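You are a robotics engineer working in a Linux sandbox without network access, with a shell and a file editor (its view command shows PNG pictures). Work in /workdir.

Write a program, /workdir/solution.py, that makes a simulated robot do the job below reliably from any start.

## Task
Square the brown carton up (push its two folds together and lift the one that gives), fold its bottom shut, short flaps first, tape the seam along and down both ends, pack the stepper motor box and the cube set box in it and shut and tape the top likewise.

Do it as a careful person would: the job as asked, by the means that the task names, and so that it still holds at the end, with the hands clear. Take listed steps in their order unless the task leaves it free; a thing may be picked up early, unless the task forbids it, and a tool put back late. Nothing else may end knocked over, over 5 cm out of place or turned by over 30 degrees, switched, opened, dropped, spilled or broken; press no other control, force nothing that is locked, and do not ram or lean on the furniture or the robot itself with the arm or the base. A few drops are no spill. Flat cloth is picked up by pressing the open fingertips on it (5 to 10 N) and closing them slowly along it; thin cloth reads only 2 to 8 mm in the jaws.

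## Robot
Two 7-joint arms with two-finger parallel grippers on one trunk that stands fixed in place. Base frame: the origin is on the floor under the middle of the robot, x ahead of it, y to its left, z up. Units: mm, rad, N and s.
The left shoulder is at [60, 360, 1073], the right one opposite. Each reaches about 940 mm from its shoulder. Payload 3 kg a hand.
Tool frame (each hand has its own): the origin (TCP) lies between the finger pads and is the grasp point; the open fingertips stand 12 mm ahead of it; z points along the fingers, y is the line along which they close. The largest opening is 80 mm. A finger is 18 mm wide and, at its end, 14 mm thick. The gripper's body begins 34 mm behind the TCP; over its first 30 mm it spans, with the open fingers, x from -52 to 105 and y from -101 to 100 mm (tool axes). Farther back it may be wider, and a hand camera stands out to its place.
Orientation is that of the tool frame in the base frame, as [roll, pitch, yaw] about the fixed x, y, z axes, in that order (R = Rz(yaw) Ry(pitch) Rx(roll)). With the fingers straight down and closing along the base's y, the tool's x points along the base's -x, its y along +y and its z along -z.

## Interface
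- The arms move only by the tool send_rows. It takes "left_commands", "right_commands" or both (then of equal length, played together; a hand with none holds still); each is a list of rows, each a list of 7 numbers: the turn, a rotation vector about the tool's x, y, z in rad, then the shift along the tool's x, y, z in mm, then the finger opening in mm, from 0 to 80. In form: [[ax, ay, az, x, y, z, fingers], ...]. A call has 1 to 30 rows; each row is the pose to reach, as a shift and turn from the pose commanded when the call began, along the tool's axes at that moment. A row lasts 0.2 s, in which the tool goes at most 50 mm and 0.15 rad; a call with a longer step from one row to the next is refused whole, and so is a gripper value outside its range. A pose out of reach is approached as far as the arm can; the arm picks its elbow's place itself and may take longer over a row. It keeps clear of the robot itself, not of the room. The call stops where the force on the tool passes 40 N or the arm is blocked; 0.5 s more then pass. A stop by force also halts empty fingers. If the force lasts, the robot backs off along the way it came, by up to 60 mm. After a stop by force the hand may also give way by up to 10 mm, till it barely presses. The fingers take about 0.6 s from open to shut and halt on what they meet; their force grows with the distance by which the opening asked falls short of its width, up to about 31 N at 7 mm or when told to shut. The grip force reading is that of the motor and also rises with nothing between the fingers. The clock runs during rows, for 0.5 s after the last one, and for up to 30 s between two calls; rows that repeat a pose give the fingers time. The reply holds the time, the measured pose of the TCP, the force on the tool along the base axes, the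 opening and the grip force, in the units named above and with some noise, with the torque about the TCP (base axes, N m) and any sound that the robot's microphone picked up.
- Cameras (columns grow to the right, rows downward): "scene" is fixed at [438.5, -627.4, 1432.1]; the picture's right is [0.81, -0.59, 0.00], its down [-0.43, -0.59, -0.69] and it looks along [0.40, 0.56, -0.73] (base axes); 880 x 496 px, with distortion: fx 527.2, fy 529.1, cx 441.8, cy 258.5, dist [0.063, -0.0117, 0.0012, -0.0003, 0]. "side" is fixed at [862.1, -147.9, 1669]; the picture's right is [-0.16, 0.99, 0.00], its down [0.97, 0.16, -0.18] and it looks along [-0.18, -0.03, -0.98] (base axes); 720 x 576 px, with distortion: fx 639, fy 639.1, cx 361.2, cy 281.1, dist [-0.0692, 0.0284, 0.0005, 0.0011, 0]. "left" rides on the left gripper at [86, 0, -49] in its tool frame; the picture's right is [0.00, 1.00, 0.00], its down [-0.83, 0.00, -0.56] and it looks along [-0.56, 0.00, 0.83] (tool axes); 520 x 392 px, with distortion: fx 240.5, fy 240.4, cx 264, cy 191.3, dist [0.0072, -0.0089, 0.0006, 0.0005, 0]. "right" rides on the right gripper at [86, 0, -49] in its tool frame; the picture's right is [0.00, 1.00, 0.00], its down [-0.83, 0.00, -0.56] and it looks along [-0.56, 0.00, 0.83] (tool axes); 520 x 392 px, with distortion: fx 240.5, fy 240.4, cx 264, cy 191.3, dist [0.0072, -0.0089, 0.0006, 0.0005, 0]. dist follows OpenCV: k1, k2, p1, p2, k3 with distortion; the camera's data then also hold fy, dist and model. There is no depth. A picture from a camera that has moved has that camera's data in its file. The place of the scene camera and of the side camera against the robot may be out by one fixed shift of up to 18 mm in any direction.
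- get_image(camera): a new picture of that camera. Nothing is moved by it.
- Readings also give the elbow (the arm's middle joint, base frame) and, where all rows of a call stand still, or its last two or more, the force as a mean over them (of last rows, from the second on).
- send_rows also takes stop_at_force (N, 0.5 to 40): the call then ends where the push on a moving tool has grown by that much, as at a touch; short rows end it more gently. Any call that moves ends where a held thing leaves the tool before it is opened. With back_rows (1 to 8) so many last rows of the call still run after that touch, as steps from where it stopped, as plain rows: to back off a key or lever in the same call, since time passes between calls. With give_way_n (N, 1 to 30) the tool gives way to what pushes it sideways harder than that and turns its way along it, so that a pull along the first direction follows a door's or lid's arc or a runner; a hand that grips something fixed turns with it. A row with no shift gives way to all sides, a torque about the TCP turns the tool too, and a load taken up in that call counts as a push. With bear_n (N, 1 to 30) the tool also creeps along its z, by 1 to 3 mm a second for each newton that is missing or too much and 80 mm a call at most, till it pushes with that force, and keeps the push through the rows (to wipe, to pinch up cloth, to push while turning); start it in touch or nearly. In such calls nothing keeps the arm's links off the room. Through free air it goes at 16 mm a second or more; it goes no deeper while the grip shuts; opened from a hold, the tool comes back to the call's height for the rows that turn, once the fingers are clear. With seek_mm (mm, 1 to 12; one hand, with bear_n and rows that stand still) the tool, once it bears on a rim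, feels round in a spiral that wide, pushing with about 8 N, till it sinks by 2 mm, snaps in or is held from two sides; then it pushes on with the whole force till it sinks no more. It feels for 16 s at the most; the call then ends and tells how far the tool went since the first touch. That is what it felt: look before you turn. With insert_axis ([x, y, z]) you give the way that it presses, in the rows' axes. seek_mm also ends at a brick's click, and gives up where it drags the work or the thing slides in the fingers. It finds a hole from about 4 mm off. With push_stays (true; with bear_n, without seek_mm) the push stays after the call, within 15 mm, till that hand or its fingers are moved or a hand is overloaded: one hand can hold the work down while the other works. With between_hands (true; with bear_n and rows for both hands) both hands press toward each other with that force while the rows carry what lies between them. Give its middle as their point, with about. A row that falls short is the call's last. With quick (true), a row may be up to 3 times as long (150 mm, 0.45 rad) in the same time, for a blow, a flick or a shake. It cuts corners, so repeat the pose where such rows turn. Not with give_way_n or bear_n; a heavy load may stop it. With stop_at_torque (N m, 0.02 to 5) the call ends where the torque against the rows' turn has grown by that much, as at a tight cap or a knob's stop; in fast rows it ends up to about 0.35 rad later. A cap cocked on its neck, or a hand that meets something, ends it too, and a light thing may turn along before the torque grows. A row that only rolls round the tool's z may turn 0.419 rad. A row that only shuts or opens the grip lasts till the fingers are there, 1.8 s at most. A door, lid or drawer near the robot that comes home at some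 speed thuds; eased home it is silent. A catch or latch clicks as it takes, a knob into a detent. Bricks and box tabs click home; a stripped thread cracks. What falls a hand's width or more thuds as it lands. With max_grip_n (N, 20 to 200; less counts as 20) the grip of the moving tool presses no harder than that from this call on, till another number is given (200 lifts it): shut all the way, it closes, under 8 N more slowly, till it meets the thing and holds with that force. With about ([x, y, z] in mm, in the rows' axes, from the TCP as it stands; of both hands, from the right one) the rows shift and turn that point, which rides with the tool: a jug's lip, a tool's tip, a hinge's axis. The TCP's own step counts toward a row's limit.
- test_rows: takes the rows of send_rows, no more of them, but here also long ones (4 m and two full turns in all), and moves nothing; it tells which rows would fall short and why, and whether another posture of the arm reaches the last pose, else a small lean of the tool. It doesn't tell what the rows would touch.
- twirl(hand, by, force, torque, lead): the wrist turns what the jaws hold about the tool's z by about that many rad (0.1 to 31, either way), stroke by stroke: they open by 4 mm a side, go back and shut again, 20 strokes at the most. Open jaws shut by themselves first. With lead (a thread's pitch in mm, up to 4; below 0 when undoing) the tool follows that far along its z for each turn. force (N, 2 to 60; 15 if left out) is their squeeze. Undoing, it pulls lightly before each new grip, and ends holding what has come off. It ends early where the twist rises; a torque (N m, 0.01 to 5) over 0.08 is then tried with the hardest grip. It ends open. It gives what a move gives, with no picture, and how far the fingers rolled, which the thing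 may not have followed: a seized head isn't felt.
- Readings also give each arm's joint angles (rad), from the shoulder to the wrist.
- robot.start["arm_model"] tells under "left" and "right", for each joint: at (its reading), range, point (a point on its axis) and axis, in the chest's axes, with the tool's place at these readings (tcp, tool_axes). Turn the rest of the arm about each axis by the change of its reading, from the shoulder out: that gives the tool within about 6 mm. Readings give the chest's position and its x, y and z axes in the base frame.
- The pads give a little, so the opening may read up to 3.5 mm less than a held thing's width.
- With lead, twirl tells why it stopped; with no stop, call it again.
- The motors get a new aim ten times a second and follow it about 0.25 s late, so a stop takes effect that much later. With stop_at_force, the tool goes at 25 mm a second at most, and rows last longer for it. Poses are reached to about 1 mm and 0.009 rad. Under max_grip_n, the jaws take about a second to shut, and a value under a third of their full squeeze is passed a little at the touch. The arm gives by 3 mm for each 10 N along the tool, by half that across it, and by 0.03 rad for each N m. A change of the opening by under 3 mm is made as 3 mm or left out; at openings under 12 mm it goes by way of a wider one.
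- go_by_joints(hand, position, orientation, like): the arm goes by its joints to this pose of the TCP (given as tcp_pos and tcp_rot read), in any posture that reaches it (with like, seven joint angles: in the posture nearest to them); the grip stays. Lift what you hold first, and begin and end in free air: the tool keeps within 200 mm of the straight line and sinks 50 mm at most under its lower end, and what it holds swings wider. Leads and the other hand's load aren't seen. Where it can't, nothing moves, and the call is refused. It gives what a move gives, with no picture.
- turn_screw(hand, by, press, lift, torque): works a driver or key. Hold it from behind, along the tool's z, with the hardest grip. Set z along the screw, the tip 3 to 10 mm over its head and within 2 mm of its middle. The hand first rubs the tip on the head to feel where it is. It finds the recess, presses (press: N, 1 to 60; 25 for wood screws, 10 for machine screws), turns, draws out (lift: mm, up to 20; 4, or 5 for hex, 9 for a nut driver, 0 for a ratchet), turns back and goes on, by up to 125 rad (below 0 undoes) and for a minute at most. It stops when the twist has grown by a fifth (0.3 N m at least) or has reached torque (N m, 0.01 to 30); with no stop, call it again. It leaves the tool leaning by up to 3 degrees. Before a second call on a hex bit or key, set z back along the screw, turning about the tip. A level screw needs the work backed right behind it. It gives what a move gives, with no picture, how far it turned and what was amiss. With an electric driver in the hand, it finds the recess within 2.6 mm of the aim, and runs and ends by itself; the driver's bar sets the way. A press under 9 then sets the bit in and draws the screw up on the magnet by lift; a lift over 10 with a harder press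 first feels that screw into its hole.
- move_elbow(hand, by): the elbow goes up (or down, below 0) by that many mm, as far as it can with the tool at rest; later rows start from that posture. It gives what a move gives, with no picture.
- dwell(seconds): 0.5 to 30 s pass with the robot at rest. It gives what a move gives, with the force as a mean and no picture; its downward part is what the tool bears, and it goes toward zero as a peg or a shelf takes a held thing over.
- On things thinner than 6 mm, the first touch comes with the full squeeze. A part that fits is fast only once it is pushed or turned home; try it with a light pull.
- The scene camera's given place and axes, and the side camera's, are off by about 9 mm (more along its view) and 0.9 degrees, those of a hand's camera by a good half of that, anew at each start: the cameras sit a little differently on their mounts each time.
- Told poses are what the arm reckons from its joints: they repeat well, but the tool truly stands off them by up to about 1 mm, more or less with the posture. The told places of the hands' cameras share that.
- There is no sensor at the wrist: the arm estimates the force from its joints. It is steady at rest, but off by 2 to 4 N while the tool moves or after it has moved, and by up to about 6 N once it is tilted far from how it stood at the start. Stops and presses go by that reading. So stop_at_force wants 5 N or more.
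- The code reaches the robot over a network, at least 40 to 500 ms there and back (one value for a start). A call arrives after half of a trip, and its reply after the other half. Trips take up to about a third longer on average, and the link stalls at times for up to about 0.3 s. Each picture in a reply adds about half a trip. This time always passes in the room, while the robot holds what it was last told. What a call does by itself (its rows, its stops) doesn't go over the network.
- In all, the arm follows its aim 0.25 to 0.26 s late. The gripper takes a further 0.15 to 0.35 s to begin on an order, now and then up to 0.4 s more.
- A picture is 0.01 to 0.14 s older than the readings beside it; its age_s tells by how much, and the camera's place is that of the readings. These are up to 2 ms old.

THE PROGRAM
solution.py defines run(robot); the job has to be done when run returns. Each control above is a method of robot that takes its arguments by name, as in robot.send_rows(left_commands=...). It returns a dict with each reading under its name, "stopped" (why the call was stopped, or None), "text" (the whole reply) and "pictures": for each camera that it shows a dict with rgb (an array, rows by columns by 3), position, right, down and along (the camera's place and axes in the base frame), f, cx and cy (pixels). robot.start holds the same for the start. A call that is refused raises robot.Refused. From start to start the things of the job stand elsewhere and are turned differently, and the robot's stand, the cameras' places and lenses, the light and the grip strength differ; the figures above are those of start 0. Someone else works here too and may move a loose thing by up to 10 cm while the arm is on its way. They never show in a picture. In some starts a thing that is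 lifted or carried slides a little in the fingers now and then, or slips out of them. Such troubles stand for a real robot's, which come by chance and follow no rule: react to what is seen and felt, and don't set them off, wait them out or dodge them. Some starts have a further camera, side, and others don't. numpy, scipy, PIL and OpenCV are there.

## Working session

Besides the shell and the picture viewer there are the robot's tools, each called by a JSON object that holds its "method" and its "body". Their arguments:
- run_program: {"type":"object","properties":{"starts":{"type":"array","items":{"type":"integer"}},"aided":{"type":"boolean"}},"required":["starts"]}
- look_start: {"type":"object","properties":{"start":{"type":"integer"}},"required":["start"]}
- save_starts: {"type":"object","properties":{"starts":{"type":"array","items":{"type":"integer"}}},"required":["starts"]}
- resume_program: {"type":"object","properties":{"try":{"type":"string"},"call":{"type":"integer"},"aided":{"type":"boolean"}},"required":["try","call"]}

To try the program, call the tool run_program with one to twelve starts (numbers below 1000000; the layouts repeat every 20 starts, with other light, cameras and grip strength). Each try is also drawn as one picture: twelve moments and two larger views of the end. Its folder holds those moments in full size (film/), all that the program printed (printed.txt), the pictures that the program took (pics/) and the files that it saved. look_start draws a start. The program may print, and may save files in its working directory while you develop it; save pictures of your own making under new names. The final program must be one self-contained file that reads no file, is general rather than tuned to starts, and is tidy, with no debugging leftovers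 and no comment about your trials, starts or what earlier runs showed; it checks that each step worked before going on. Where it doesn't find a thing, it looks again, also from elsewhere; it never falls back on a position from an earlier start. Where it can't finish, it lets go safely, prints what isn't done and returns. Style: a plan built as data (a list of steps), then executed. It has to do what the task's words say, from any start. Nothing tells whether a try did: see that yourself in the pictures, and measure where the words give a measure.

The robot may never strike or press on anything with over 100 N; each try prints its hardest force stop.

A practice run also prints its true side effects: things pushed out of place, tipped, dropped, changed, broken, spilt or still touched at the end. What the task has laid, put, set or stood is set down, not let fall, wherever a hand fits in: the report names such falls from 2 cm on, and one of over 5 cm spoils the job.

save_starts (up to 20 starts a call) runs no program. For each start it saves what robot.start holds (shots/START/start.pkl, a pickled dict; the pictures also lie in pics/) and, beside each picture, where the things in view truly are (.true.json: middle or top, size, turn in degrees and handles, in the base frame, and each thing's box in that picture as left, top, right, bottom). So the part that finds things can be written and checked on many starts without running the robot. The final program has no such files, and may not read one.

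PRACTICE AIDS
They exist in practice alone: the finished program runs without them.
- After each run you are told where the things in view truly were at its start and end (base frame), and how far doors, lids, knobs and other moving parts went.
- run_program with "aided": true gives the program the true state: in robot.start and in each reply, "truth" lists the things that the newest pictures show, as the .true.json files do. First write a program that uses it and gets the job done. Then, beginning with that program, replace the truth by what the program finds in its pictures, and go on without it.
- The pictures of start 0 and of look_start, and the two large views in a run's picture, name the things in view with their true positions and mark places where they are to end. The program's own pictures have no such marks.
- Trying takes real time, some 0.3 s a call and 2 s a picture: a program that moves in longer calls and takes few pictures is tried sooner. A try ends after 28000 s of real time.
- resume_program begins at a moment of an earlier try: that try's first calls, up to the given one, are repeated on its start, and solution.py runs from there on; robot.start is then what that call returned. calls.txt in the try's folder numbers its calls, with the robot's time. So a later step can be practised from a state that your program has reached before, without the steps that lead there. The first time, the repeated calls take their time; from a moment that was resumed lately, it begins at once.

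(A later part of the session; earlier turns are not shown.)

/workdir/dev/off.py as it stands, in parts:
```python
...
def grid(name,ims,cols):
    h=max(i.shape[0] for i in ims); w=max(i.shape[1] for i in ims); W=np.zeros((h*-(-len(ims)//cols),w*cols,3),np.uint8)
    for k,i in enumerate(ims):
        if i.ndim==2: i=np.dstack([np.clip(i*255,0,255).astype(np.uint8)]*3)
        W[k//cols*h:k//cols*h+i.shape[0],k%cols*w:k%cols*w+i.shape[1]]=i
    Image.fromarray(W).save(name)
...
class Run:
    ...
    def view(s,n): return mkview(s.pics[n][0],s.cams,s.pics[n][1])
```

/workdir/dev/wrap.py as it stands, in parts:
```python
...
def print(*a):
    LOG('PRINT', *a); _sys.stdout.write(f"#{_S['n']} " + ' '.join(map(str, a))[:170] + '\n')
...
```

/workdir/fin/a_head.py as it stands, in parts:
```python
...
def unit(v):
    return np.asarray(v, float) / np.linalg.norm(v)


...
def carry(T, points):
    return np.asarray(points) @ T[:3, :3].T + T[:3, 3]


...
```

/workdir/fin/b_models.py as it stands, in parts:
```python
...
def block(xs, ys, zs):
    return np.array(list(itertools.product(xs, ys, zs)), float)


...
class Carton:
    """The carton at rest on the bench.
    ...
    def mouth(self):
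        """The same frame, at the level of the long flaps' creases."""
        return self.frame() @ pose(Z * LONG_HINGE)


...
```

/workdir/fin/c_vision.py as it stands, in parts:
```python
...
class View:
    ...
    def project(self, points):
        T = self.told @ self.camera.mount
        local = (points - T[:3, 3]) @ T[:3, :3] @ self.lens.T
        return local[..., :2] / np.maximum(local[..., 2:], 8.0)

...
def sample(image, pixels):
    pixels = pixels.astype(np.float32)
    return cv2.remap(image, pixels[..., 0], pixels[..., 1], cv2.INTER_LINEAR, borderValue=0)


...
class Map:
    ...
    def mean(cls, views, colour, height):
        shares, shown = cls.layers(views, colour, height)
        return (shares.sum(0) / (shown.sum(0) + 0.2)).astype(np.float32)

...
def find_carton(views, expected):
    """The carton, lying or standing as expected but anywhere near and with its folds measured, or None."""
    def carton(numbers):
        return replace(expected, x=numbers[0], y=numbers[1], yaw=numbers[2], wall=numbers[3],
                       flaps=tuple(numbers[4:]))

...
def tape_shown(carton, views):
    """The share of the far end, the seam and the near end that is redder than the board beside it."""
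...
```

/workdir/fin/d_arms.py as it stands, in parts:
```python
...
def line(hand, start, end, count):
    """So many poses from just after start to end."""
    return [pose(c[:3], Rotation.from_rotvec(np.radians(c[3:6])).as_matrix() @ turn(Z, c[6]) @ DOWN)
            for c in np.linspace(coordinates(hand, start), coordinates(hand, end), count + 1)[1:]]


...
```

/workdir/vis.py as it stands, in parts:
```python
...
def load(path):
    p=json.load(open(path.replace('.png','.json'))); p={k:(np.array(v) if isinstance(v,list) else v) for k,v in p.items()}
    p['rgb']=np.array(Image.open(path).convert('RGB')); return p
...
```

```bash
cd /workdir && cat fin/i_tape.py fin/j_plan.py; cat dev/wrap.py; cat b.py; cat dev/ed.py; cat dev/off.py
```

```text
# ---------------------------------------------------------------- taping, in the frame of the carton's mouth
# The roller runs up the far end, toward the robot along the seam and down the near end.

GUN_GRIP = pose([-46, -17, 0], leaning(-X, 10))     # in the gun's frame
ROLLER_RADIUS = 12.0
END = LENGTH / 2 + BOARD + ROLLER_RADIUS            # x of the roller against the far end
TOP = BOARD / 2 + ROLLER_RADIUS                     # its z on the shut flaps
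TAIL = 50                                           # how far the tape goes down each end


def roller_at(x, z, lean, y=0):
    """The tool pose that has the roller here, with the handle leant toward the robot from upright."""
    s, c = sin_cos(lean)
    rotation = facing(-Y, X * s - Z * c)
    return pose([x, y, z] - rotation @ ROLLER, rotation) @ GUN_GRIP


def on_seam(x, z, y=0):
    """The left fingers on both long flaps."""
    return fingertip([x, y, z], leaning(-X, 25), 1)


def beside_seam(x, z, y=58):
    """The left fingers on the carton's left edge, clear of the gun."""
    return fingertip([x, y, z], leaning(Y, 40), 1)


def gun_ways(job, gun):
    """From this place of the gun to beside the carton, drawn back first from what stands behind it."""
    grip, mouth = gun @ GUN_GRIP, job.carton.mouth()
    back = pose([650, min(grip[1, 3], job.carton.y - 370), job.bench + 260], grip[:3, :3])
    return [moved(grip, 15 * Z), moved(grip, 90 * Z), back, mouth @ roller_at(60, 70, 0, -200)]


def take_gun(job):
    """Take the gun by its handle and bring it beside the carton."""
    arms = job.arms
    job.travel(right=moved(job.gun @ GUN_GRIP, 110 * Z), grips={'right': 60})
    seen = find_gun([job.view('right')], job.bench)
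    if seen is None or np.abs(carry(seen, ROLLER) - carry(job.gun, ROLLER)).max() > 15:
        raise Trouble('the tape gun is not where it was')
    job.gun, grip = seen, seen @ GUN_GRIP
    arms.move(right=moved(grip, 45 * Z))
    if arms.move(right=grip, step=5, touch=12):
        raise Trouble('the fingers met something over the tape gun')
    arms.jaws(right=0)
    if not 18 < arms.opening('right') < 24:
        raise Trouble("the grip on the gun's handle is bad")
    if job.gun_home is None:
        job.gun_home = seen
    arms.move(right=gun_ways(job, seen), step=30)


def put_gun_back(job):
    arms, grip = job.arms, job.gun_home @ GUN_GRIP
    arms.move(right=gun_ways(job, job.gun_home)[::-1], step=30)
    arms.move(right=moved(grip, 0.5 * Z), step=3, settle=3)
    arms.jaws(right=60)
    job.gun, job.gun_home = job.gun_home, None
    arms.move(right=moved(grip, 110 * Z))


def take_gun_away(job):
    """From wherever the taping was broken off."""
    arms, middle = job.arms, job.carton.mouth()[:3, 3]
    job.rest('left')
    now = arms.aim['right']
    if flat_distance(now[:3, 3], job.gun[:3, 3]) > 100:
        clear = moved(now, 20 * heading(yaw_of(now[:3, 3] - middle)))
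        arms.move(right=[clear, moved(clear, max(middle[2] + 230 - now[2, 3], 30) * Z)], step=15)
    else:
        arms.move(right=gun_ways(job, job.gun)[1:], step=30)
    put_gun_back(job)


def run_tape(job):
    """Lay one strip. The arm gives a little, so how far the roller stays behind its aim tells the push."""
    arms, mouth = job.arms, job.carton.mouth()
    to_roller = np.linalg.inv(GUN_GRIP) @ pose(ROLLER)
    aims = [np.array([END + 20, 30, 0])]

    def roll(*points, step=4, spin=4):
        """Take the roller through these (x, z, lean); returns the x and z that it has reached."""
        first = len(aims)
        for point in points:
            aims.extend(np.linspace(aims[-1], point, 2 + int(abs(point[2] - aims[-1][2]) / 6))[1:])
        arms.move(right=[mouth @ roller_at(*aim) for aim in aims[first:]], step=step, spin=spin, settle=2)
        return carry(np.linalg.inv(mouth), (arms.at('right') @ to_roller)[:3, 3])[::2]

    def meet(expected, way):
        """The aim (x, z) at which the roller, going this way, just touches the carton."""
        expected, way = np.array(expected), np.array([*way, 0])
        free = expected - 8 * way
        sag = roll(free, step=10) - free[:2]
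        for depth in range(-1, 16, 4):
            aim = expected + depth * way
            lag = (aim[:2] + sag - roll(aim)) @ way[:2]
            if lag > 1.5:
                return (aim - lag * way)[:2]
        raise Trouble('the roller does not meet the carton')

    arms.move(right=mouth @ roller_at(*aims[0]), step=30, settle=2)
    roll((END + 20, -TAIL, 0), step=20)
    far = meet((END, -TAIL, 0), (-1, 0))[0] - 8.5
    roll((far, -TAIL, 0))
    roll((far, 4, 0), *[(far - inward, z, 0) for inward, z in ((1, 8), (2, 11), (4, 13), (7, 14.5))])
    top = meet((END - 20, TOP, 5), (0, -1))[1] - 4.0
    roll((END - 20, top, 5), (END - 15, top, 5), (60, top, 10), (10, top, 10), step=5)
    arms.move(left=[mouth @ on_seam(-75, 8), mouth @ on_seam(-85, 40, 10)], step=10)
    arms.move(left=[mouth @ beside_seam(*p) for p in ((-60, 60, 100), (0, 30, 70), (0, 8))], step=25, grips={'left': 80})
    arms.move(left=mouth @ beside_seam(0, -8), step=3, settle=2)
    roll((-100, top, 10), (-104, top, 10), (-END - 8, TOP + 4, 10), step=5)
    roll((-END - 12, TOP, 88), step=20, spin=6)
    near = meet((-END, -6, 88), (1, 0))[0] + 4.0
    roll((near, -6, 88), (near, -TAIL, 88))
    arms.sounds.clear()
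    for lean in (55, 35, 25):
        roll((near - 2, -TAIL, lean), step=12)
        if 'snap' in arms.sounds:
            break
    roll((-END - 35, -TAIL, lean), step=10)
    arms.move(left=mouth @ beside_seam(0, 12), step=8)
    arms.move(left=mouth @ beside_seam(0, 110, 200), step=30,
              right=[mouth @ roller_at(-END - 35, 40, 25), mouth @ roller_at(-60, 70, 10, -200)])


def tape(job):
    """Hold the long flaps shut, tape the seam and both ends, put the gun back and look at the tape."""
    arms = job.arms
    centre_carton(job)
    mouth = job.carton.mouth()
    job.see_gun()
    job.come_to_carton({'left': 46}, left=mouth @ on_seam(-75, 75))
    arms.move(left=mouth @ on_seam(-75, 10), step=8)
    arms.move(left=mouth @ on_seam(-75, -3), step=4, settle=2)
    take_gun(job)
    run_tape(job)
    cut = 'snap' in arms.sounds
    put_gun_back(job)
    carton = job.see_carton(flaps=(90, 90, 90, 90))
    if not cut or min(carton.flaps) < 76 or min(tape_shown(carton, job.views)) < 0.85:
        raise Trouble('the tape does not cover the seam and both ends')


# ---------------------------------------------------------------- the plan

@dataclass(frozen=True)
class Step:
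    name: str
    act: callable
    args: tuple = ()
    tries: int = 4
    back: int = 0       # how many of the steps before it are repeated if it goes wrong


PLAN = [
    Step('find the things', survey),
    Step('move the boxes out of the way', stow_boxes, tries=6),
    Step('slide the flat carton into reach', slide_flat_carton),
    Step('square the carton', square, back=1),
    Step('stand it bottom up', stand),
    Step('spread the long bottom flaps', spread_long_flaps),
    Step('fold the short bottom flaps', fold_short_flaps, (True,)),
    Step('fold the long bottom flaps', fold_long_flaps, (False,), back=2),
    Step('tape the bottom', tape),
    Step('turn the carton over', turn_over),
    Step('spread the long top flaps', spread_long_flaps),
    Step('pack the stepper motor box', pack, (STEPPER, -1), tries=6),
    Step('pack the cube set box', pack, (CUBE, 1), tries=6),
    Step('fold the short top flaps', fold_short_flaps, (False,)),
    Step('fold the long top flaps', fold_long_flaps, (True,)),
    Step('tape the top', tape),
]


def attempt(name, act, *args):
    """Tell whether this went well, and print what went wrong if not."""
    try:
        act(*args)
    except Trouble as trouble:
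        print(f'Trouble ({name}): {trouble}.')
        return False
    return True


def let_go(job, hands):
    job.arms.jaws(**{hand: min(job.arms.opening(hand) + 20, 80) for hand in hands})
    job.rest(*hands)


def withdraw(job):
    """Put the gun back if it is in hand, let go, and take the hands up and away: together, or else one by one."""
    arms = job.arms
    if job.gun_home is not None and arms.grip['right'] == 0 and arms.opening('right') > 15:
        attempt('taking the gun away', take_gun_away, job)
    for hands in (HANDS, ['right'], ['left'], ['right']):
        if attempt('letting go', let_go, job, hands) and all(np.allclose(arms.aim[h], REST[h]) for h in HANDS):
            for hand in HANDS:
                arms.ease(hand)
            return


def carry_out(job, step, again):
    """Do a step; if it is done again, the carton may have shifted."""
    if again and job.carton:
        job.see_carton()
    step.act(job, *step.args)


def run(robot):
    job, index, failures, done = Job(robot), 0, Counter(), True
    while index < len(PLAN):
        step = PLAN[index]
        done = attempt(step.name, carry_out, job, step, not done)
        if done:
            index += 1
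            continue
        withdraw(job)
        failures[step] += 1
        if failures[step] == step.tries:
            print('Not done: ' + '; '.join(left.name for left in PLAN[index:]) + '.')
            return
        index -= step.back
    withdraw(job)
    print('The carton is packed, shut and taped.')


# ================= development wrapper (not part of the final program)
import json as _json, traceback as _tb, dataclasses as _dc, sys as _sys, time as _time
_L = []; _S = {}; _G = globals()
def _f(v, d=1): return np.array2string(np.round(np.asarray(v, float), d), separator=',', max_line_width=999, suppress_small=True).replace(' ', '').replace('.,', ',').replace('.]', ']')
def LOG(*a): _L.append(f"#{_S.get('n', 0)} " + ' '.join(str(x) for x in a))
def _true(truth):
    t = {x['name']: x for x in truth}; out = []
    c, b = t.get('brown carton'), t.get('brown carton back wall')
    if c and b: out.append(f"C{_f((np.array(c['centre']) + b['centre']) / 2)} y{c['yaw']} t{c['tilt']} w{180 - b['now']:.0f}")
    elif c: out.append(f"Cfront{_f(c['centre'])} y{c['yaw']} t{c['tilt']}")
    for end in ('bottom', 'top'):
        a = [t.get(f'brown carton {s} {end} flap', {}).get('now') for s in ('back', 'left', 'front', 'right')]
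        if any(x and abs(x) > 2 for x in a): out.append(end[0] + '(' + ','.join('-' if x is None else '%.0f' % x for x in a) + ')')
    for n, k in ((STEPPER, 'S'), (CUBE, 'Q'), ('red tape gun', 'G')):
        if n in t: out.append(f"{k}{_f(t[n]['centre'])} y{t[n]['yaw']}" + (f" t{t[n]['tilt']}" if t[n]['tilt'] else ''))
    return ' '.join(out)
class _Robot:
    def __init__(s, r): s.r = r; s.start = r.start; s.Refused = r.Refused; s.truth = {}; s.pics = []
    def __getattr__(s, name):
        def call(**kw):
            try: rep = getattr(s.r, name)(**kw)
            except s.r.Refused as e: _S['n'] += 1; LOG('REFUSED', name, str(e)[:200]); raise
            _S['n'] += 1; job = _S.get('job'); who = ' '.join(f.f_code.co_name for f in _frames() if f.f_code.co_name not in _SKIP)[:40]
            if name == 'get_image':
                s.truth = {t['name']: t for t in rep.get('truth') or []}
                LOG('pic', kw['camera'], who, _true(rep.get('truth') or [])); s.pics.append((_S['n'], kw['camera'], job.arms.opening(kw['camera']), rep.get('truth')))
            elif name == 'test_rows':
                if not rep['text'].startswith('every'): LOG('test', who, rep['text'][:130].replace('\n', '|'))
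            else:
                hs = [h for h in HANDS if h + '_commands' in kw or name != 'send_rows' or np.linalg.norm(rep[h + '_contact_force']) > 7]; txt = []
                for h in hs:
                    p = np.array(rep[h + '_tcp_pos']); aim = job.arms.aim[h]
                    aim = carry(aim, kw[h + '_commands'][-1][3:6]) if h + '_commands' in kw else aim[:3, 3]
                    txt.append(f"{h[0]}{_f(p, 0)} e{_f(p - aim)} F{_f(rep[h + '_contact_force'], 0)} o{rep[h + '_opening']}" + (f" T{_f(rep[h + '_wrist_torque'], 2)}" if np.linalg.norm(rep[h + '_wrist_torque']) > .25 else ''))
                extra = [l[:150] for l in rep['text'].split('\n') if l.startswith('heard') or 'out of reach' in l]
                LOG(f"{rep['time']:.0f}s", name[:4] if name != 'send_rows' else '', who, *txt, *extra, 'STOP ' + rep['stopped'][:110] if rep['stopped'] else ''); _S['t'] = rep['time']
            return rep
        return call
_SKIP = {'call', 'move', 'hear', 'carry_out', 'attempt', 'run', '_run', 'act', 'view', '<listcomp>', '<genexpr>', 'seek', 'reaches', 'wrapped', '<module>', '<lambda>', 'follow'}
def _frames():
    f = _sys._getframe(1)
    while f and f.f_globals is _G: yield f; f = f.f_back
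def _show(v):
    if isinstance(v, Carton): return f"C{_f([v.x, v.y])} y{v.yaw:.1f} w{v.wall:.1f} f{_f(v.flaps, 0)} r{v.roll} p{v.pitch} b{v.bench:.1f}"
    if isinstance(v, Box): return f"B{_f([v.x, v.y])} y{v.yaw:.1f} {v.size}"
    if isinstance(v, np.ndarray) and v.shape == (4, 4): return f"T{_f(v[:3, 3])} y{yaw_of(v[:, 0]):.1f} z{np.degrees(np.arcsin(v[2, 0])):.1f}"
    if isinstance(v, (tuple, list)): return '(' + ' '.join(_show(x) for x in v) + ')'
    return f'{v:.2f}' if isinstance(v, float) else str(v)
def _watch(name):
    fn = _G[name]
    def wrapped(*a, **k):
        t = _time.process_time(); r = fn(*a, **k)
        if name != 'refit_box' or len(a) < 4:
            LOG('=', name, _show(r), f'{_time.process_time() - t:.1f}s')
            if name == 'find_carton': _S['finds'].append((_S['n'], len(a[0]), _dc.astuple(a[1])))
        return r
    _G[name] = wrapped
for _n in ('find_flat_carton', 'calibrate', 'find_carton', 'find_box', 'refit_box', 'find_gun', 'tape_shown', 'bench_edges', 'feel_bench', 'carton_shift'):
    if _n in _G: _watch(_n)
def _pack(v):
    if isinstance(v, (Carton, Box)): return {'_': type(v).__name__, 'v': [_pack(getattr(v, f.name)) for f in _dc.fields(v)]}
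    if isinstance(v, Camera): return {'_': 'Camera', 'v': _pack(vars(v))}
    if isinstance(v, np.ndarray): return {'_': 'array', 'v': v.tolist()}
    if isinstance(v, dict): return {k: _pack(x) for k, x in v.items()}
    if isinstance(v, (tuple, list)): return {'_': type(v).__name__, 'v': [_pack(x) for x in v]}
    return v.item() if isinstance(v, np.generic) else v
def _unpack(v):
    if not isinstance(v, dict): return v
    k = v.get('_')
    if k is None: return {a: _unpack(x) for a, x in v.items()}
    if k == 'array': return np.array(v['v'])
    if k == 'Camera': c = Camera(); vars(c).update(_unpack(v['v'])); return c
    x = [_unpack(y) for y in v['v']]
    return tuple(x) if k == 'tuple' else x if k == 'list' else _G[k](*x)
_run0, _carry_out, _Job = run, carry_out, Job
def print(*a):
    LOG('PRINT', *a); _sys.stdout.write(f"#{_S['n']} " + ' '.join(map(str, a))[:170] + '\n')
def Job(robot):
    job = _S['job'] = _Job(robot)
    if RESUME:
        st = _unpack(RESUME['state']); job.arms.aim, job.arms.grip = st.pop('aim'), st.pop('grip'); vars(job).update(st)
    return job
def carry_out(job, step, again):
    i = [s.name for s in PLAN].index(step.name)
    if RESUME and i < RESUME['step'] and not _S.get('begun'): return
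    _S['begun'] = True
    if i > LAST: raise SystemExit
    LOG('STEP', i, step.name)
    _S['states'].append({'step': i, 'n': _S['n'], 'state': _pack({**{k: v for k, v in vars(job).items() if k not in ('arms', 'views', 'held_view')}, 'aim': job.arms.aim, 'grip': job.arms.grip})})
    return _carry_out(job, step, again)
def run(robot):
    _S.update(n=RESUME['n'] if RESUME else 0, states=[], finds=[]); r = _Robot(robot)
    try: _run0(r)
    except SystemExit: pass
    except Exception: LOG(_tb.format_exc()); _sys.stdout.write(_tb.format_exc()[-700:])
    finally:
        open('log.txt', 'w').write('\n'.join(_L) + '\n')
        _json.dump({'states': _S['states'], 'pics': r.pics, 'finds': _S['finds']}, open('log.json', 'w'), default=float)
"""build solution.py: b.py final | b.py [last=N] [resume=runs/X:step] [extra=file]"""
import sys,glob,json
o=dict(a.split('=') for a in sys.argv[1:] if '=' in a)
s=''.join(open(f).read() for f in sorted(glob.glob('/workdir/fin/*.py')))
if 'final' not in sys.argv:
    R=None
    if 'resume' in o:
        d,k=o['resume'].split(':'); R=[x for x in json.load(open(d+'/log.json'))['states'] if x['step']==int(k)][0]; print('resume at call',R['n'])
    if 'extra' in o: s+='\n'+open(o['extra']).read()
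    s+=f"\nRESUME = {R!r}\nLAST = {o.get('last',99)}\n"+open('/workdir/dev/wrap.py').read()
open(o.get('out','/workdir/solution.py'),'w').write(s)
def sub(f,a,b,n=1):
    f='/workdir/fin/'+f+'.py' if '/' not in f else f
    s=open(f).read(); assert a in s,(f,a); assert n==0 or s.count(a)==1,('many',f,a); open(f,'w').write(s.replace(a,b))
def fun(f,name,new):
    """replace a top-level function/class or a method by new text"""
    import re
    f='/workdir/fin/'+f+'.py'; s=open(f).read(); m=re.search(r'^( *)(def|class) '+name+r'\b',s,re.M); assert m,(f,name)
    ind=len(m.group(1)); e=re.compile(r'\n+(?= {0,%d}\S)'%ind).search(s,s.index('\n',m.start()))
    end=e.start() if e else len(s.rstrip('\n'))
    open(f,'w').write(s[:m.start()]+new.strip('\n')+s[end:])
"""offline helpers on the final program's parts"""
import json,glob,pickle,time,sys
from PIL import Image
for f in sorted(glob.glob('/workdir/fin/[abc]_*.py')): exec(open(f).read())
np.set_printoptions(precision=2,suppress=True,linewidth=170)
def loadp(path):
    p=json.load(open(path.replace('.png','.json'))); p['rgb']=np.array(Image.open(path).convert('RGB')); return p
def toolof(p):
    R=np.column_stack([p['right'],p['down'],p['along']])@CAMERA_AXES.T; return pose(np.array(p['position'])-R@CAMERA_PLACE,R)
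def mkview(path,cams,opening=80):
    p=loadp(path); v=View(p,cams['left' if 'left' in path else 'right'],toolof(p),opening); v.rgb=cv2.undistort(p['rgb'],v.lens,np.array(p['dist'])); v.name=path; return v
def draw(v,parts,col=(255,0,255),sc=2,img=None):
    im=cv2.resize(v.rgb,None,fx=sc,fy=sc,interpolation=cv2.INTER_CUBIC) if img is None else img
    for part in parts:
        c=np.clip(v.project(part),-3000,3000); cv2.polylines(im,[cv2.convexHull(np.round(((c+.5)*sc-.5)*8).astype(np.int32))],True,col,1,cv2.LINE_AA,3)
    return im
def grid(name,ims,cols):
    h=max(i.shape[0] for i in ims); w=max(i.shape[1] for i in ims); W=np.zeros((h*-(-len(ims)//cols),w*cols,3),np.uint8)
    for k,i in enumerate(ims):
        if i.ndim==2: i=np.dstack([np.clip(i*255,0,255).astype(np.uint8)]*3)
        W[k//cols*h:k//cols*h+i.shape[0],k%cols*w:k%cols*w+i.shape[1]]=i
    Image.fromarray(W).save(name)
def unpack(v):
    if not isinstance(v,dict): return v
    k=v.get('_')
    if k is None: return {a:unpack(x) for a,x in v.items()}
    if k=='array': return np.array(v['v'])
    if k=='Camera': c=Camera(); vars(c).update(unpack(v['v'])); return c
    x=[unpack(y) for y in v['v']]
    return tuple(x) if k=='tuple' else x if k=='list' else globals()[k](*x)
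class Run:
    def __init__(s,d):
        s.d=d=d if '/' in d else '/workdir/runs/'+d; s.log=json.load(open(d+'/log.json'))
        s.states={x['step']:unpack(x['state']) for x in s.log['states']}; s.cams=s.states[max(s.states)]['cameras']
        fs=[f for f in sorted(glob.glob(d+'/pics/*.png'),key=lambda f:int(f.split('/')[-1].split('_')[0]))]
        fs=fs[-len(s.log['pics']):]; s.pics={p[0]:(f,p[2],p[3]) for f,p in zip(fs,s.log['pics'])}
        assert all(p[1] in f for f,p in zip(fs,s.log['pics']))
    def view(s,n): return mkview(s.pics[n][0],s.cams,s.pics[n][1])
```

```bash
cd /workdir && cat tmp/t1.py; cat tmp/t2.py; cat tmp/t3.py; cat lg.sh; grep -H "tape_shown" runs/039*/log.txt runs/040*/log.txt | cut -c1-120
```

```text
exec(open('/workdir/dev/off.py').read())
def wall(v,c,sgn):
    m=c.mouth(); ys=np.arange(-70,70,.66); zs=np.arange(10,-100,-.66)
    P=np.stack(np.broadcast_arrays(np.full((len(zs),1),103.3*sgn),ys[None],zs[:,None]),-1)
    px=v.project(carry(m,P)); im=cv2.remap(v.rgb,px[...,0].astype('f4'),px[...,1].astype('f4'),cv2.INTER_CUBIC)
    im=np.clip((im.astype(float)-im.mean())*2.2+128,0,255).astype('u1')
    for z in range(0,-100,-20): cv2.line(im,(0,int((10-z)*1.5)),(12,int((10-z)*1.5)),(255,255,0),1)
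    return im
ims=[]
for a in sys.argv[1:]:
    s,n=a.split(':'); n=int(n); r=Run(s)
    k,e=[(k,e) for m,k,e in r.log['finds'] if m==n][0]; e=Carton(*[tuple(x) if isinstance(x,list) else x for x in e]); vs=[r.view(i) for i in range(n-k+1,n+1)]
    c=find_carton(vs,e); im=np.hstack([wall(vs[-1],c,1),wall(vs[0],c,-1)]); cv2.putText(im,a[9:]+' %.1f %.1f %.1f'%tuple(tape_shown(c,vs)),(20,160),0,.5,(0,0,255)); ims.append(im)
grid('/workdir/tmp/m.png',ims,4)
exec(open('/workdir/dev/off.py').read())
_al,_ov=align,overlap
def align(*a,**k):
    r=_al(*a,**k); print('  fit %.2f'%r[1],r[0],end=''); return r
def overlap(*a):
    r=_ov(*a); print(' ov %.2f'%r,end=''); return r
for run in ('038_start6','039_start6'):
    r=Run(run)
    for n,k,e in r.log['finds']:
        e=Carton(*[tuple(x) if isinstance(x,list) else x for x in e]); print(n,end='')
        find_carton([r.view(i) for i in range(n-k+1,n+1)],e); print()
exec(open('/workdir/dev/off.py').read())
ims=[]
for a in sys.argv[1:]:
    s,n=a.split(':'); n=int(n); r=Run(s)
    k,e=[(k,e) for m,k,e in r.log['finds'] if m==n][0]; e=Carton(*[tuple(x) if isinstance(x,list) else x for x in e]); vs=[r.view(i) for i in range(n-k+1,n+1)]
    c=find_carton(vs,e) or e
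    for v in vs: ims+= [draw(v,c.parts(),sc=1), v.layer('card')]
grid('/workdir/tmp/m.png',ims,4)
#!/bin/bash
# lg.sh run from to [width]
awk -v a=$2 -v b=$3 '{n=substr($1,2)+0} n>=a && n<=b' runs/$1/log.txt | grep -v " test " | sed 's/ run_tape tape//; s/ take_gun tape/ take/; s/ travel look/ look/' | cut -c1-${4:-200}
runs/039_start6/log.txt:#231 = tape_shown (0.80 1.00 1.00) 0.0s
runs/039_start6/log.txt:#393 = tape_shown (1.00 1.00 1.00) 0.0s
runs/040_start0/log.txt:#207 = tape_shown (1.00 1.00 0.60) 0.0s
runs/040_start0/log.txt:#264 = tape_shown (1.00 1.00 1.00) 0.0s
runs/040_start0/log.txt:#428 = tape_shown (1.00 1.00 1.00) 0.0s
runs/040_start1/log.txt:#214 = tape_shown (1.00 1.00 1.00) 0.0s
runs/040_start1/log.txt:#394 = tape_shown (1.00 1.00 1.00) 0.0s
runs/040_start10/log.txt:#201 = tape_shown (1.00 1.00 1.00) 0.0s
runs/040_start10/log.txt:#381 = tape_shown (1.00 1.00 1.00) 0.0s
runs/040_start11/log.txt:#191 = tape_shown (0.70 1.00 1.00) 0.0s
runs/040_start11/log.txt:#248 = tape_shown (0.30 1.00 1.00) 0.0s
runs/040_start11/log.txt:#306 = tape_shown (0.20 1.00 1.00) 0.0s
runs/040_start11/log.txt:#364 = tape_shown (0.00 1.00 1.00) 0.0s
runs/040_start12/log.txt:#259 = tape_shown (1.00 1.00 1.00) 0.0s
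runs/040_start12/log.txt:#423 = tape_shown (1.00 1.00 1.00) 0.0s
runs/040_start13/log.txt:#237 = tape_shown (0.80 0.88 0.10) 0.0s
runs/040_start3/log.txt:#229 = tape_shown (1.00 1.00 1.00) 0.0s
runs/040_start3/log.txt:#407 = tape_shown (1.00 1.00 1.00) 0.0s
runs/040_start4/log.txt:#192 = tape_shown (0.90 1.00 1.00) 0.0s
runs/040_start4/log.txt:#356 = tape_shown (1.00 1.00 1.00) 0.0s
runs/040_start7/log.txt:#191 = tape_shown (0.00 1.00 1.00) 0.0s
runs/040_start7/log.txt:#249 = tape_shown (0.00 1.00 1.00) 0.0s
runs/040_start7/log.txt:#306 = tape_shown (0.00 1.00 1.00) 0.0s
runs/040_start7/log.txt:#363 = tape_shown (0.00 1.00 1.00) 0.0s
runs/040_start8/log.txt:#205 = tape_shown (1.00 1.00 1.00) 0.0s
runs/040_start8/log.txt:#386 = tape_shown (1.00 1.00 1.00) 0.0s
```

```bash
cd /workdir && cat > tmp/t4.py <<'E'
exec(open('/workdir/dev/off.py').read())
import os
S=[a for a in '039_start6:231 039_start6:393 040_start0:207 040_start0:264 040_start0:428 040_start1:214 040_start1:394 040_start10:201 040_start10:381 040_start11:191 040_start11:248 040_start12:259 040_start12:423 040_start13:237 040_start3:229 040_start3:407 040_start4:192 040_start4:356 040_start7:191 040_start7:249 040_start8:205 040_start8:386 040_start5:191 040_start5:248'.split()]
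out=[]
for a in S:
    s,n=a.split(':'); n=int(n); r=Run(s)
    k,e=[(k,e) for m,k,e in r.log['finds'] if m==n][0]; e=Carton(*[tuple(x) if isinstance(x,list) else x for x in e]); vs=[r.view(i) for i in range(n-k+1,n+1)]
    c=find_carton(vs,e); out.append((a,c,vs))
pickle.dump(out,open('/workdir/tmp/taped.pkl','wb'))
E
time python tmp/t4.py; cat > tmp/t5.py <<'E'
exec(open('/workdir/dev/off.py').read())
D=pickle.load(open('/workdir/tmp/taped.pkl','rb'))
def wall(v,c,sgn):
    m=c.mouth(); ys=np.arange(-70,70,.8); zs=np.arange(10,-100,-.8)
    P=np.stack(np.broadcast_arrays(np.full((len(zs),1),103.3*sgn),ys[None],zs[:,None]),-1)
    px=v.project(carry(m,P)); im=cv2.remap(v.rgb,px[...,0].astype('f4'),px[...,1].astype('f4'),cv2.INTER_CUBIC)
    im=np.clip((im.astype(float)-im.mean())*2.2+128,0,255).astype('u1')
    for z in range(0,-100,-20): cv2.line(im,(0,int((10-z)*1.25)),(12,int((10-z)*1.25)),(255,255,0),1)
    return im
ims=[]
for a,c,vs in D:
    im=np.hstack([wall(vs[-1],c,1),wall(vs[0],c,-1)]); cv2.putText(im,a[9:]+' %.1f %.1f %.1f'%tuple(tape_shown(c,vs)),(20,130),0,.5,(0,0,255)); ims.append(im)
grid('/workdir/tmp/m.png',ims,4)
E
python tmp/t5.py
```

```text
real	0m11.689s
user	0m11.097s
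sys	0m0.686s
```

View /workdir/tmp/m.png

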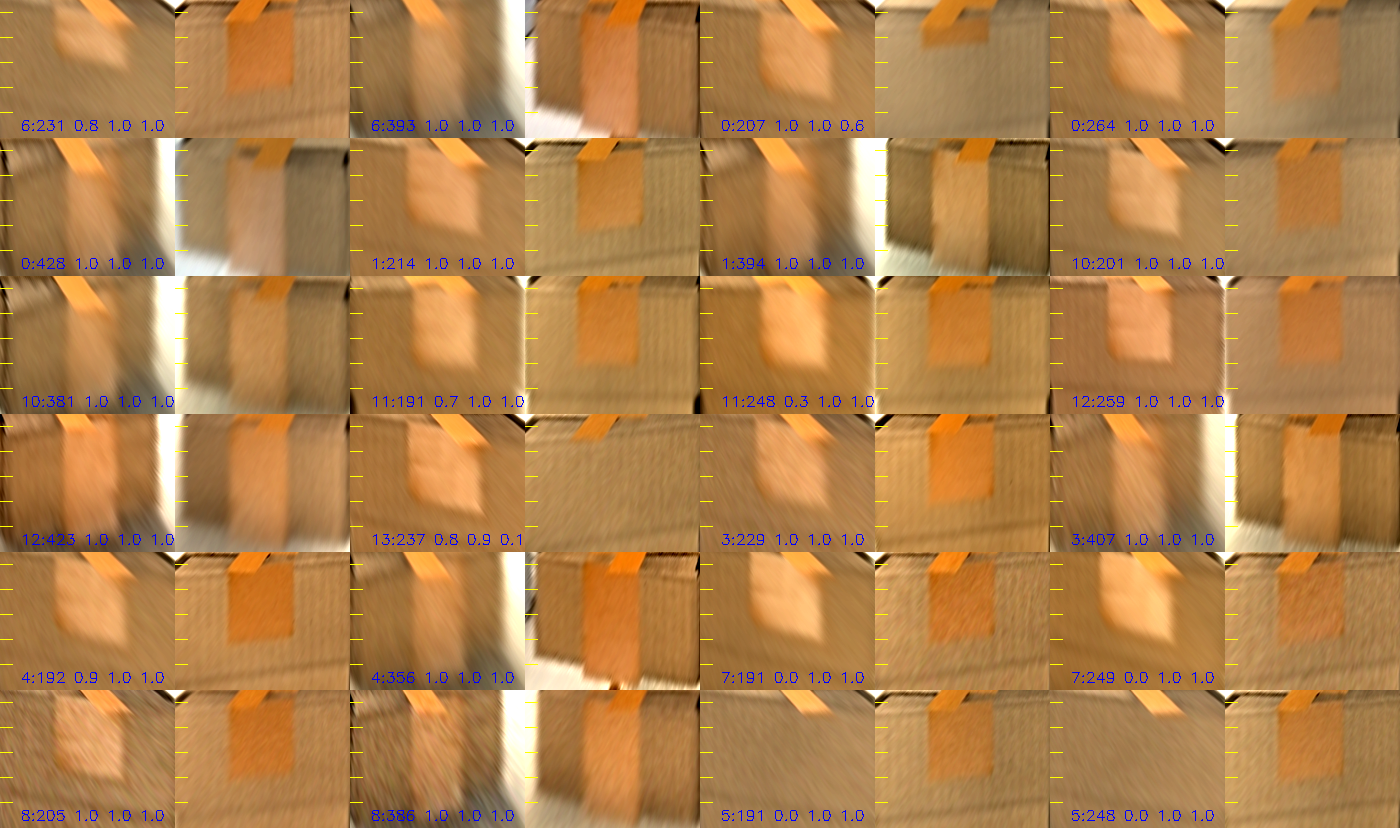

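```bash
cd /workdir && cat > tmp/t6.py <<'E'
exec(open('/workdir/dev/off.py').read())
D=pickle.load(open('/workdir/tmp/taped.pkl','rb'))
def prof(carton,views):
    mouth, shares = carton.mouth(), []
    down, along = range(-46, -7, 4), range(-94, 95, 4)
    for xs, zs, out in (([103], down, X), (along, [2], Z), ([-103], down, -X)):
        view = max(views, key=lambda v: unit(v.told[:3, 3] - mouth[:3, 3]) @ mouth[:3, :3] @ out)
        points = np.array([carry(mouth, block(xs, [y], zs)) for y in (-16,-12, -8, 8,12, 16, -48, -44,-40,40, 44, 48)])
        px=view.project(points); f=np.dstack([sample(view.tint,px),0.4*sample(view.light,px)])
        mid=np.median(f[:6],axis=0); a=np.median(f[6:9],axis=0); b=np.median(f[9:],axis=0)
        shares.append(np.linalg.norm(mid-(a+b)/2,axis=1))
    return shares
for a,c,vs in D:
    p=prof(c,vs); print('%-16s'%a, (p[0]*100).round().astype(int), (np.percentile(p[1],[0,10,50])*100).round().astype(int), (p[2]*100).round().astype(int))
E
python tmp/t6.py
```

```text
039_start6:231   [ 3  4  6  7 10 11 11 10 11 13] [31 31 39] [19 20 21 21 21 22 23 24 25 29]
039_start6:393   [ 9  9  9  9  9 10 11 13 15 17] [35 36 40] [10 10 10 11 11 12 13 15 18 25]
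040_start0:207   [ 9  9  9  9  9  9  9  9 10 13] [32 34 39] [ 1  2  2  2  5 14 27 33 34 35]
040_start0:264   [ 9  9  9  9  9  9  9  8 10 11] [26 28 37] [17 17 17 19 19 20 20 22 22 24]
040_start0:428   [ 8  9 10  9 10 11 15 19 20 23] [19 21 31] [ 8  8  8  8  9  9 11 14 20 26]
040_start1:214   [ 9  9  9  9  9  9 10  9 10 12] [19 21 35] [18 18 19 19 20 21 21 23 24 27]
040_start1:394   [ 8  8  8  9  9 11 13 18 20 22] [28 29 31] [10 10 10  9  9  9 10 11 14 21]
040_start10:201  [ 9  9 10 10 10 10 10 10 12 14] [16 17 33] [27 28 28 29 28 29 31 32 33 34]
040_start10:381  [ 9  9  9 10 11 13 16 18 21 23] [29 29 31] [ 9  9  9  9  9 10 10 11 14 19]
040_start11:191  [10 10 10 10 10 11 11 11 11 12] [27 29 33] [18 19 20 20 20 21 21 22 22 24]
040_start11:248  [10 11 10 10 10 11 11 11 12 12] [20 20 29] [17 17 18 18 18 19 19 20 20 22]
040_start12:259  [10 11 11 11 11 11 11 11 10 11] [25 26 33] [21 22 23 23 23 25 26 27 28 29]
040_start12:423  [ 9  8  9  9  9  9  9  9 10 11] [19 19 26] [13 12 13 13 14 15 15 16 17 19]
040_start13:237  [10 10 10 11 11 11 11 11 12 13] [ 4  5 36] [1 1 1 1 1 1 1 1 2 6]
040_start3:229   [10 10 10 10 11 11 10 11 11 13] [33 36 42] [18 19 20 21 21 21 22 22 24 25]
040_start3:407   [ 8  9  9  9  9  9 10 13 15 18] [32 34 39] [ 8  9  9  9  9  9  9 10 12 16]
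040_start4:192   [11 11 11 11 10 11 11 11 11 12] [31 32 36] [31 32 32 32 33 33 34 36 37 38]
040_start4:356   [ 8  9  8  9  9  9 10 12 16 18] [25 26 33] [17 18 19 20 20 20 21 22 23 29]
040_start7:191   [12 13 14 14 14 13 13 13 13 13] [29 31 34] [23 23 24 24 25 24 25 27 29 32]
040_start7:249   [12 13 13 14 14 14 14 13 12 13] [20 20 29] [17 19 21 21 20 21 21 23 23 27]
040_start8:205   [ 8  9 10 10 10 10 11 11 12 12] [30 31 36] [29 29 29 29 29 31 32 33 35 36]
040_start8:386   [ 9  9 10 10  9  8 10 11 12 13] [28 29 31] [13 13 12 12 14 13 14 15 16 19]
040_start5:191   [1 1 2 2 2 2 2 2 1 4] [33 35 43] [22 24 24 24 26 25 26 28 28 30]
040_start5:248   [2 1 2 3 2 1 1 1 1 2] [25 27 40] [20 20 21 20 21 23 23 23 24 27]
```

```bash
cd /workdir && grep -H "held thing" runs/0*/log.txt | cut -c1-260; grep -H "PRINT" runs/040*/log.txt | cut -c1-200
```

```text
runs/040_start1/log.txt:#155 379s  take_gun tape l[622,-58,922] e[0.7,-0.6,7.3] F[-0,1,7] o46.0 r[661,-561,980] e[-50.7,-213.1,-149] F[0,2,1] o0.0 T[-0.26,0.13,0.13] STOP stopped in row 10 (right hand): the held thing left the tool; the commanded pose is now t
runs/040_start1/log.txt:#155 PRINT Trouble (tape the bottom): stopped in row 10 (right hand): the held thing left the tool.
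runs/040_start13/log.txt:#64 86s  carry_box shift_box stow_boxes l[792,288,782] e[-3.1,-4.2,13.1] F[0,0,1] o0.0 STOP stopped in row 15 (left hand): the held thing left the tool; the commanded pose is now the measured one
runs/040_start13/log.txt:#64 PRINT Trouble (move the boxes out of the way): stopped in row 15 (left hand): the held thing left the tool.
runs/040_start5/log.txt:#355 804s  put_gun_back tape r[714,-383,1120] e[64.4,266.4,118.5] F[1,-0,0] o0.0 T[0.18,0.25,-0.07] heard: thud STOP stopped in row 13 (right hand): the held thing left the tool; the commanded pose is now the measured one
runs/040_start5/log.txt:#355 PRINT Trouble (tape the bottom): stopped in row 13 (right hand): the held thing left the tool.
runs/040_start0/log.txt:#207 PRINT Trouble (tape the bottom): the tape does not cover the seam and both ends.
runs/040_start0/log.txt:#432 PRINT The carton is packed, shut and taped.
runs/040_start1/log.txt:#155 PRINT Trouble (tape the bottom): stopped in row 10 (right hand): the held thing left the tool.
runs/040_start1/log.txt:#316 PRINT Trouble (fold the long top flaps): stopped in row 6 (right hand): the force on the tool passed its limit at 40 N (the readings are from after the stop).
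runs/040_start1/log.txt:#398 PRINT The carton is packed, shut and taped.
runs/040_start10/log.txt:#303 PRINT Trouble (fold the long top flaps): a pose is out of reach.
runs/040_start10/log.txt:#385 PRINT The carton is packed, shut and taped.
runs/040_start11/log.txt:#191 PRINT Trouble (tape the bottom): the tape does not cover the seam and both ends.
runs/040_start11/log.txt:#248 PRINT Trouble (tape the bottom): the tape does not cover the seam and both ends.
runs/040_start11/log.txt:#306 PRINT Trouble (tape the bottom): the tape does not cover the seam and both ends.
runs/040_start11/log.txt:#364 PRINT Trouble (tape the bottom): the tape does not cover the seam and both ends.
runs/040_start11/log.txt:#368 PRINT Not done: tape the bottom; turn the carton over; spread the long top flaps; pack the stepper motor box; pack the cube set box; fold the short top flaps; fold the lo
runs/040_start12/log.txt:#37 PRINT Trouble (move the boxes out of the way): the stepper motor box is not where it was.
runs/040_start12/log.txt:#177 PRINT Trouble (fold the short bottom flaps): a pose is out of reach.
runs/040_start12/log.txt:#427 PRINT The carton is packed, shut and taped.
runs/040_start13/log.txt:#64 PRINT Trouble (move the boxes out of the way): stopped in row 15 (left hand): the held thing left the tool.
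runs/040_start13/log.txt:#237 PRINT Trouble (tape the bottom): the tape does not cover the seam and both ends.
runs/040_start13/log.txt:#254 PRINT Trouble (tape the bottom): the tape gun is not where it was.
runs/040_start13/log.txt:#272 PRINT Trouble (tape the bottom): the tape gun is not where it was.
runs/040_start13/log.txt:#290 PRINT Trouble (tape the bottom): the tape gun is not where it was.
runs/040_start13/log.txt:#295 PRINT Not done: tape the bottom; turn the carton over; spread the long top flaps; pack the stepper motor box; pack the cube set box; fold the short top flaps; fold the lo
runs/040_start3/log.txt:#99 PRINT Trouble (slide the flat carton into reach): the carton does not slide into place.
runs/040_start3/log.txt:#329 PRINT Trouble (fold the long top flaps): a pose is out of reach.
runs/040_start3/log.txt:#411 PRINT The carton is packed, shut and taped.
runs/040_start4/log.txt:#360 PRINT The carton is packed, shut and taped.
runs/040_start5/log.txt:#191 PRINT Trouble (tape the bottom): the tape does not cover the seam and both ends.
runs/040_start5/log.txt:#248 PRINT Trouble (tape the bottom): the tape does not cover the seam and both ends.
runs/040_start5/log.txt:#306 PRINT Trouble (tape the bottom): the tape does not cover the seam and both ends.
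runs/040_start5/log.txt:#355 PRINT Trouble (tape the bottom): stopped in row 13 (right hand): the held thing left the tool.
runs/040_start5/log.txt:#359 PRINT Not done: tape the bottom; turn the carton over; spread the long top flaps; pack the stepper motor box; pack the cube set box; fold the short top flaps; fold the lon
runs/040_start7/log.txt:#191 PRINT Trouble (tape the bottom): the tape does not cover the seam and both ends.
runs/040_start7/log.txt:#249 PRINT Trouble (tape the bottom): the tape does not cover the seam and both ends.
runs/040_start7/log.txt:#306 PRINT Trouble (tape the bottom): the tape does not cover the seam and both ends.
runs/040_start7/log.txt:#363 PRINT Trouble (tape the bottom): the tape does not cover the seam and both ends.
runs/040_start7/log.txt:#367 PRINT Not done: tape the bottom; turn the carton over; spread the long top flaps; pack the stepper motor box; pack the cube set box; fold the short top flaps; fold the lon
runs/040_start8/log.txt:#308 PRINT Trouble (fold the long top flaps): stopped in row 6 (right hand): the force on the tool passed its limit at 40 N (the readings are from after the stop).
runs/040_start8/log.txt:#390 PRINT The carton is packed, shut and taped.
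runs/040_start9/log.txt:#143 PRINT Trouble (fold the short bottom flaps): a pose is out of reach.
runs/040_start9/log.txt:#169 PRINT Trouble (fold the long bottom flaps): stopped in row 6 (right hand): the force on the tool passed its limit at 40 N (the readings are from after the stop).
runs/040_start9/log.txt:#179 PRINT Trouble (spread the long bottom flaps): a pose is out of reach.
runs/040_start9/log.txt:#188 PRINT Trouble (spread the long bottom flaps): a pose is out of reach.
runs/040_start9/log.txt:#197 PRINT Trouble (spread the long bottom flaps): a pose is out of reach.
runs/040_start9/log.txt:#206 PRINT Trouble (spread the long bottom flaps): a pose is out of reach.
runs/040_start9/log.txt:#210 PRINT Not done: spread the long bottom flaps; fold the short bottom flaps; fold the long bottom flaps; tape the bottom; turn the carton over; spread the long top flaps; pa
```

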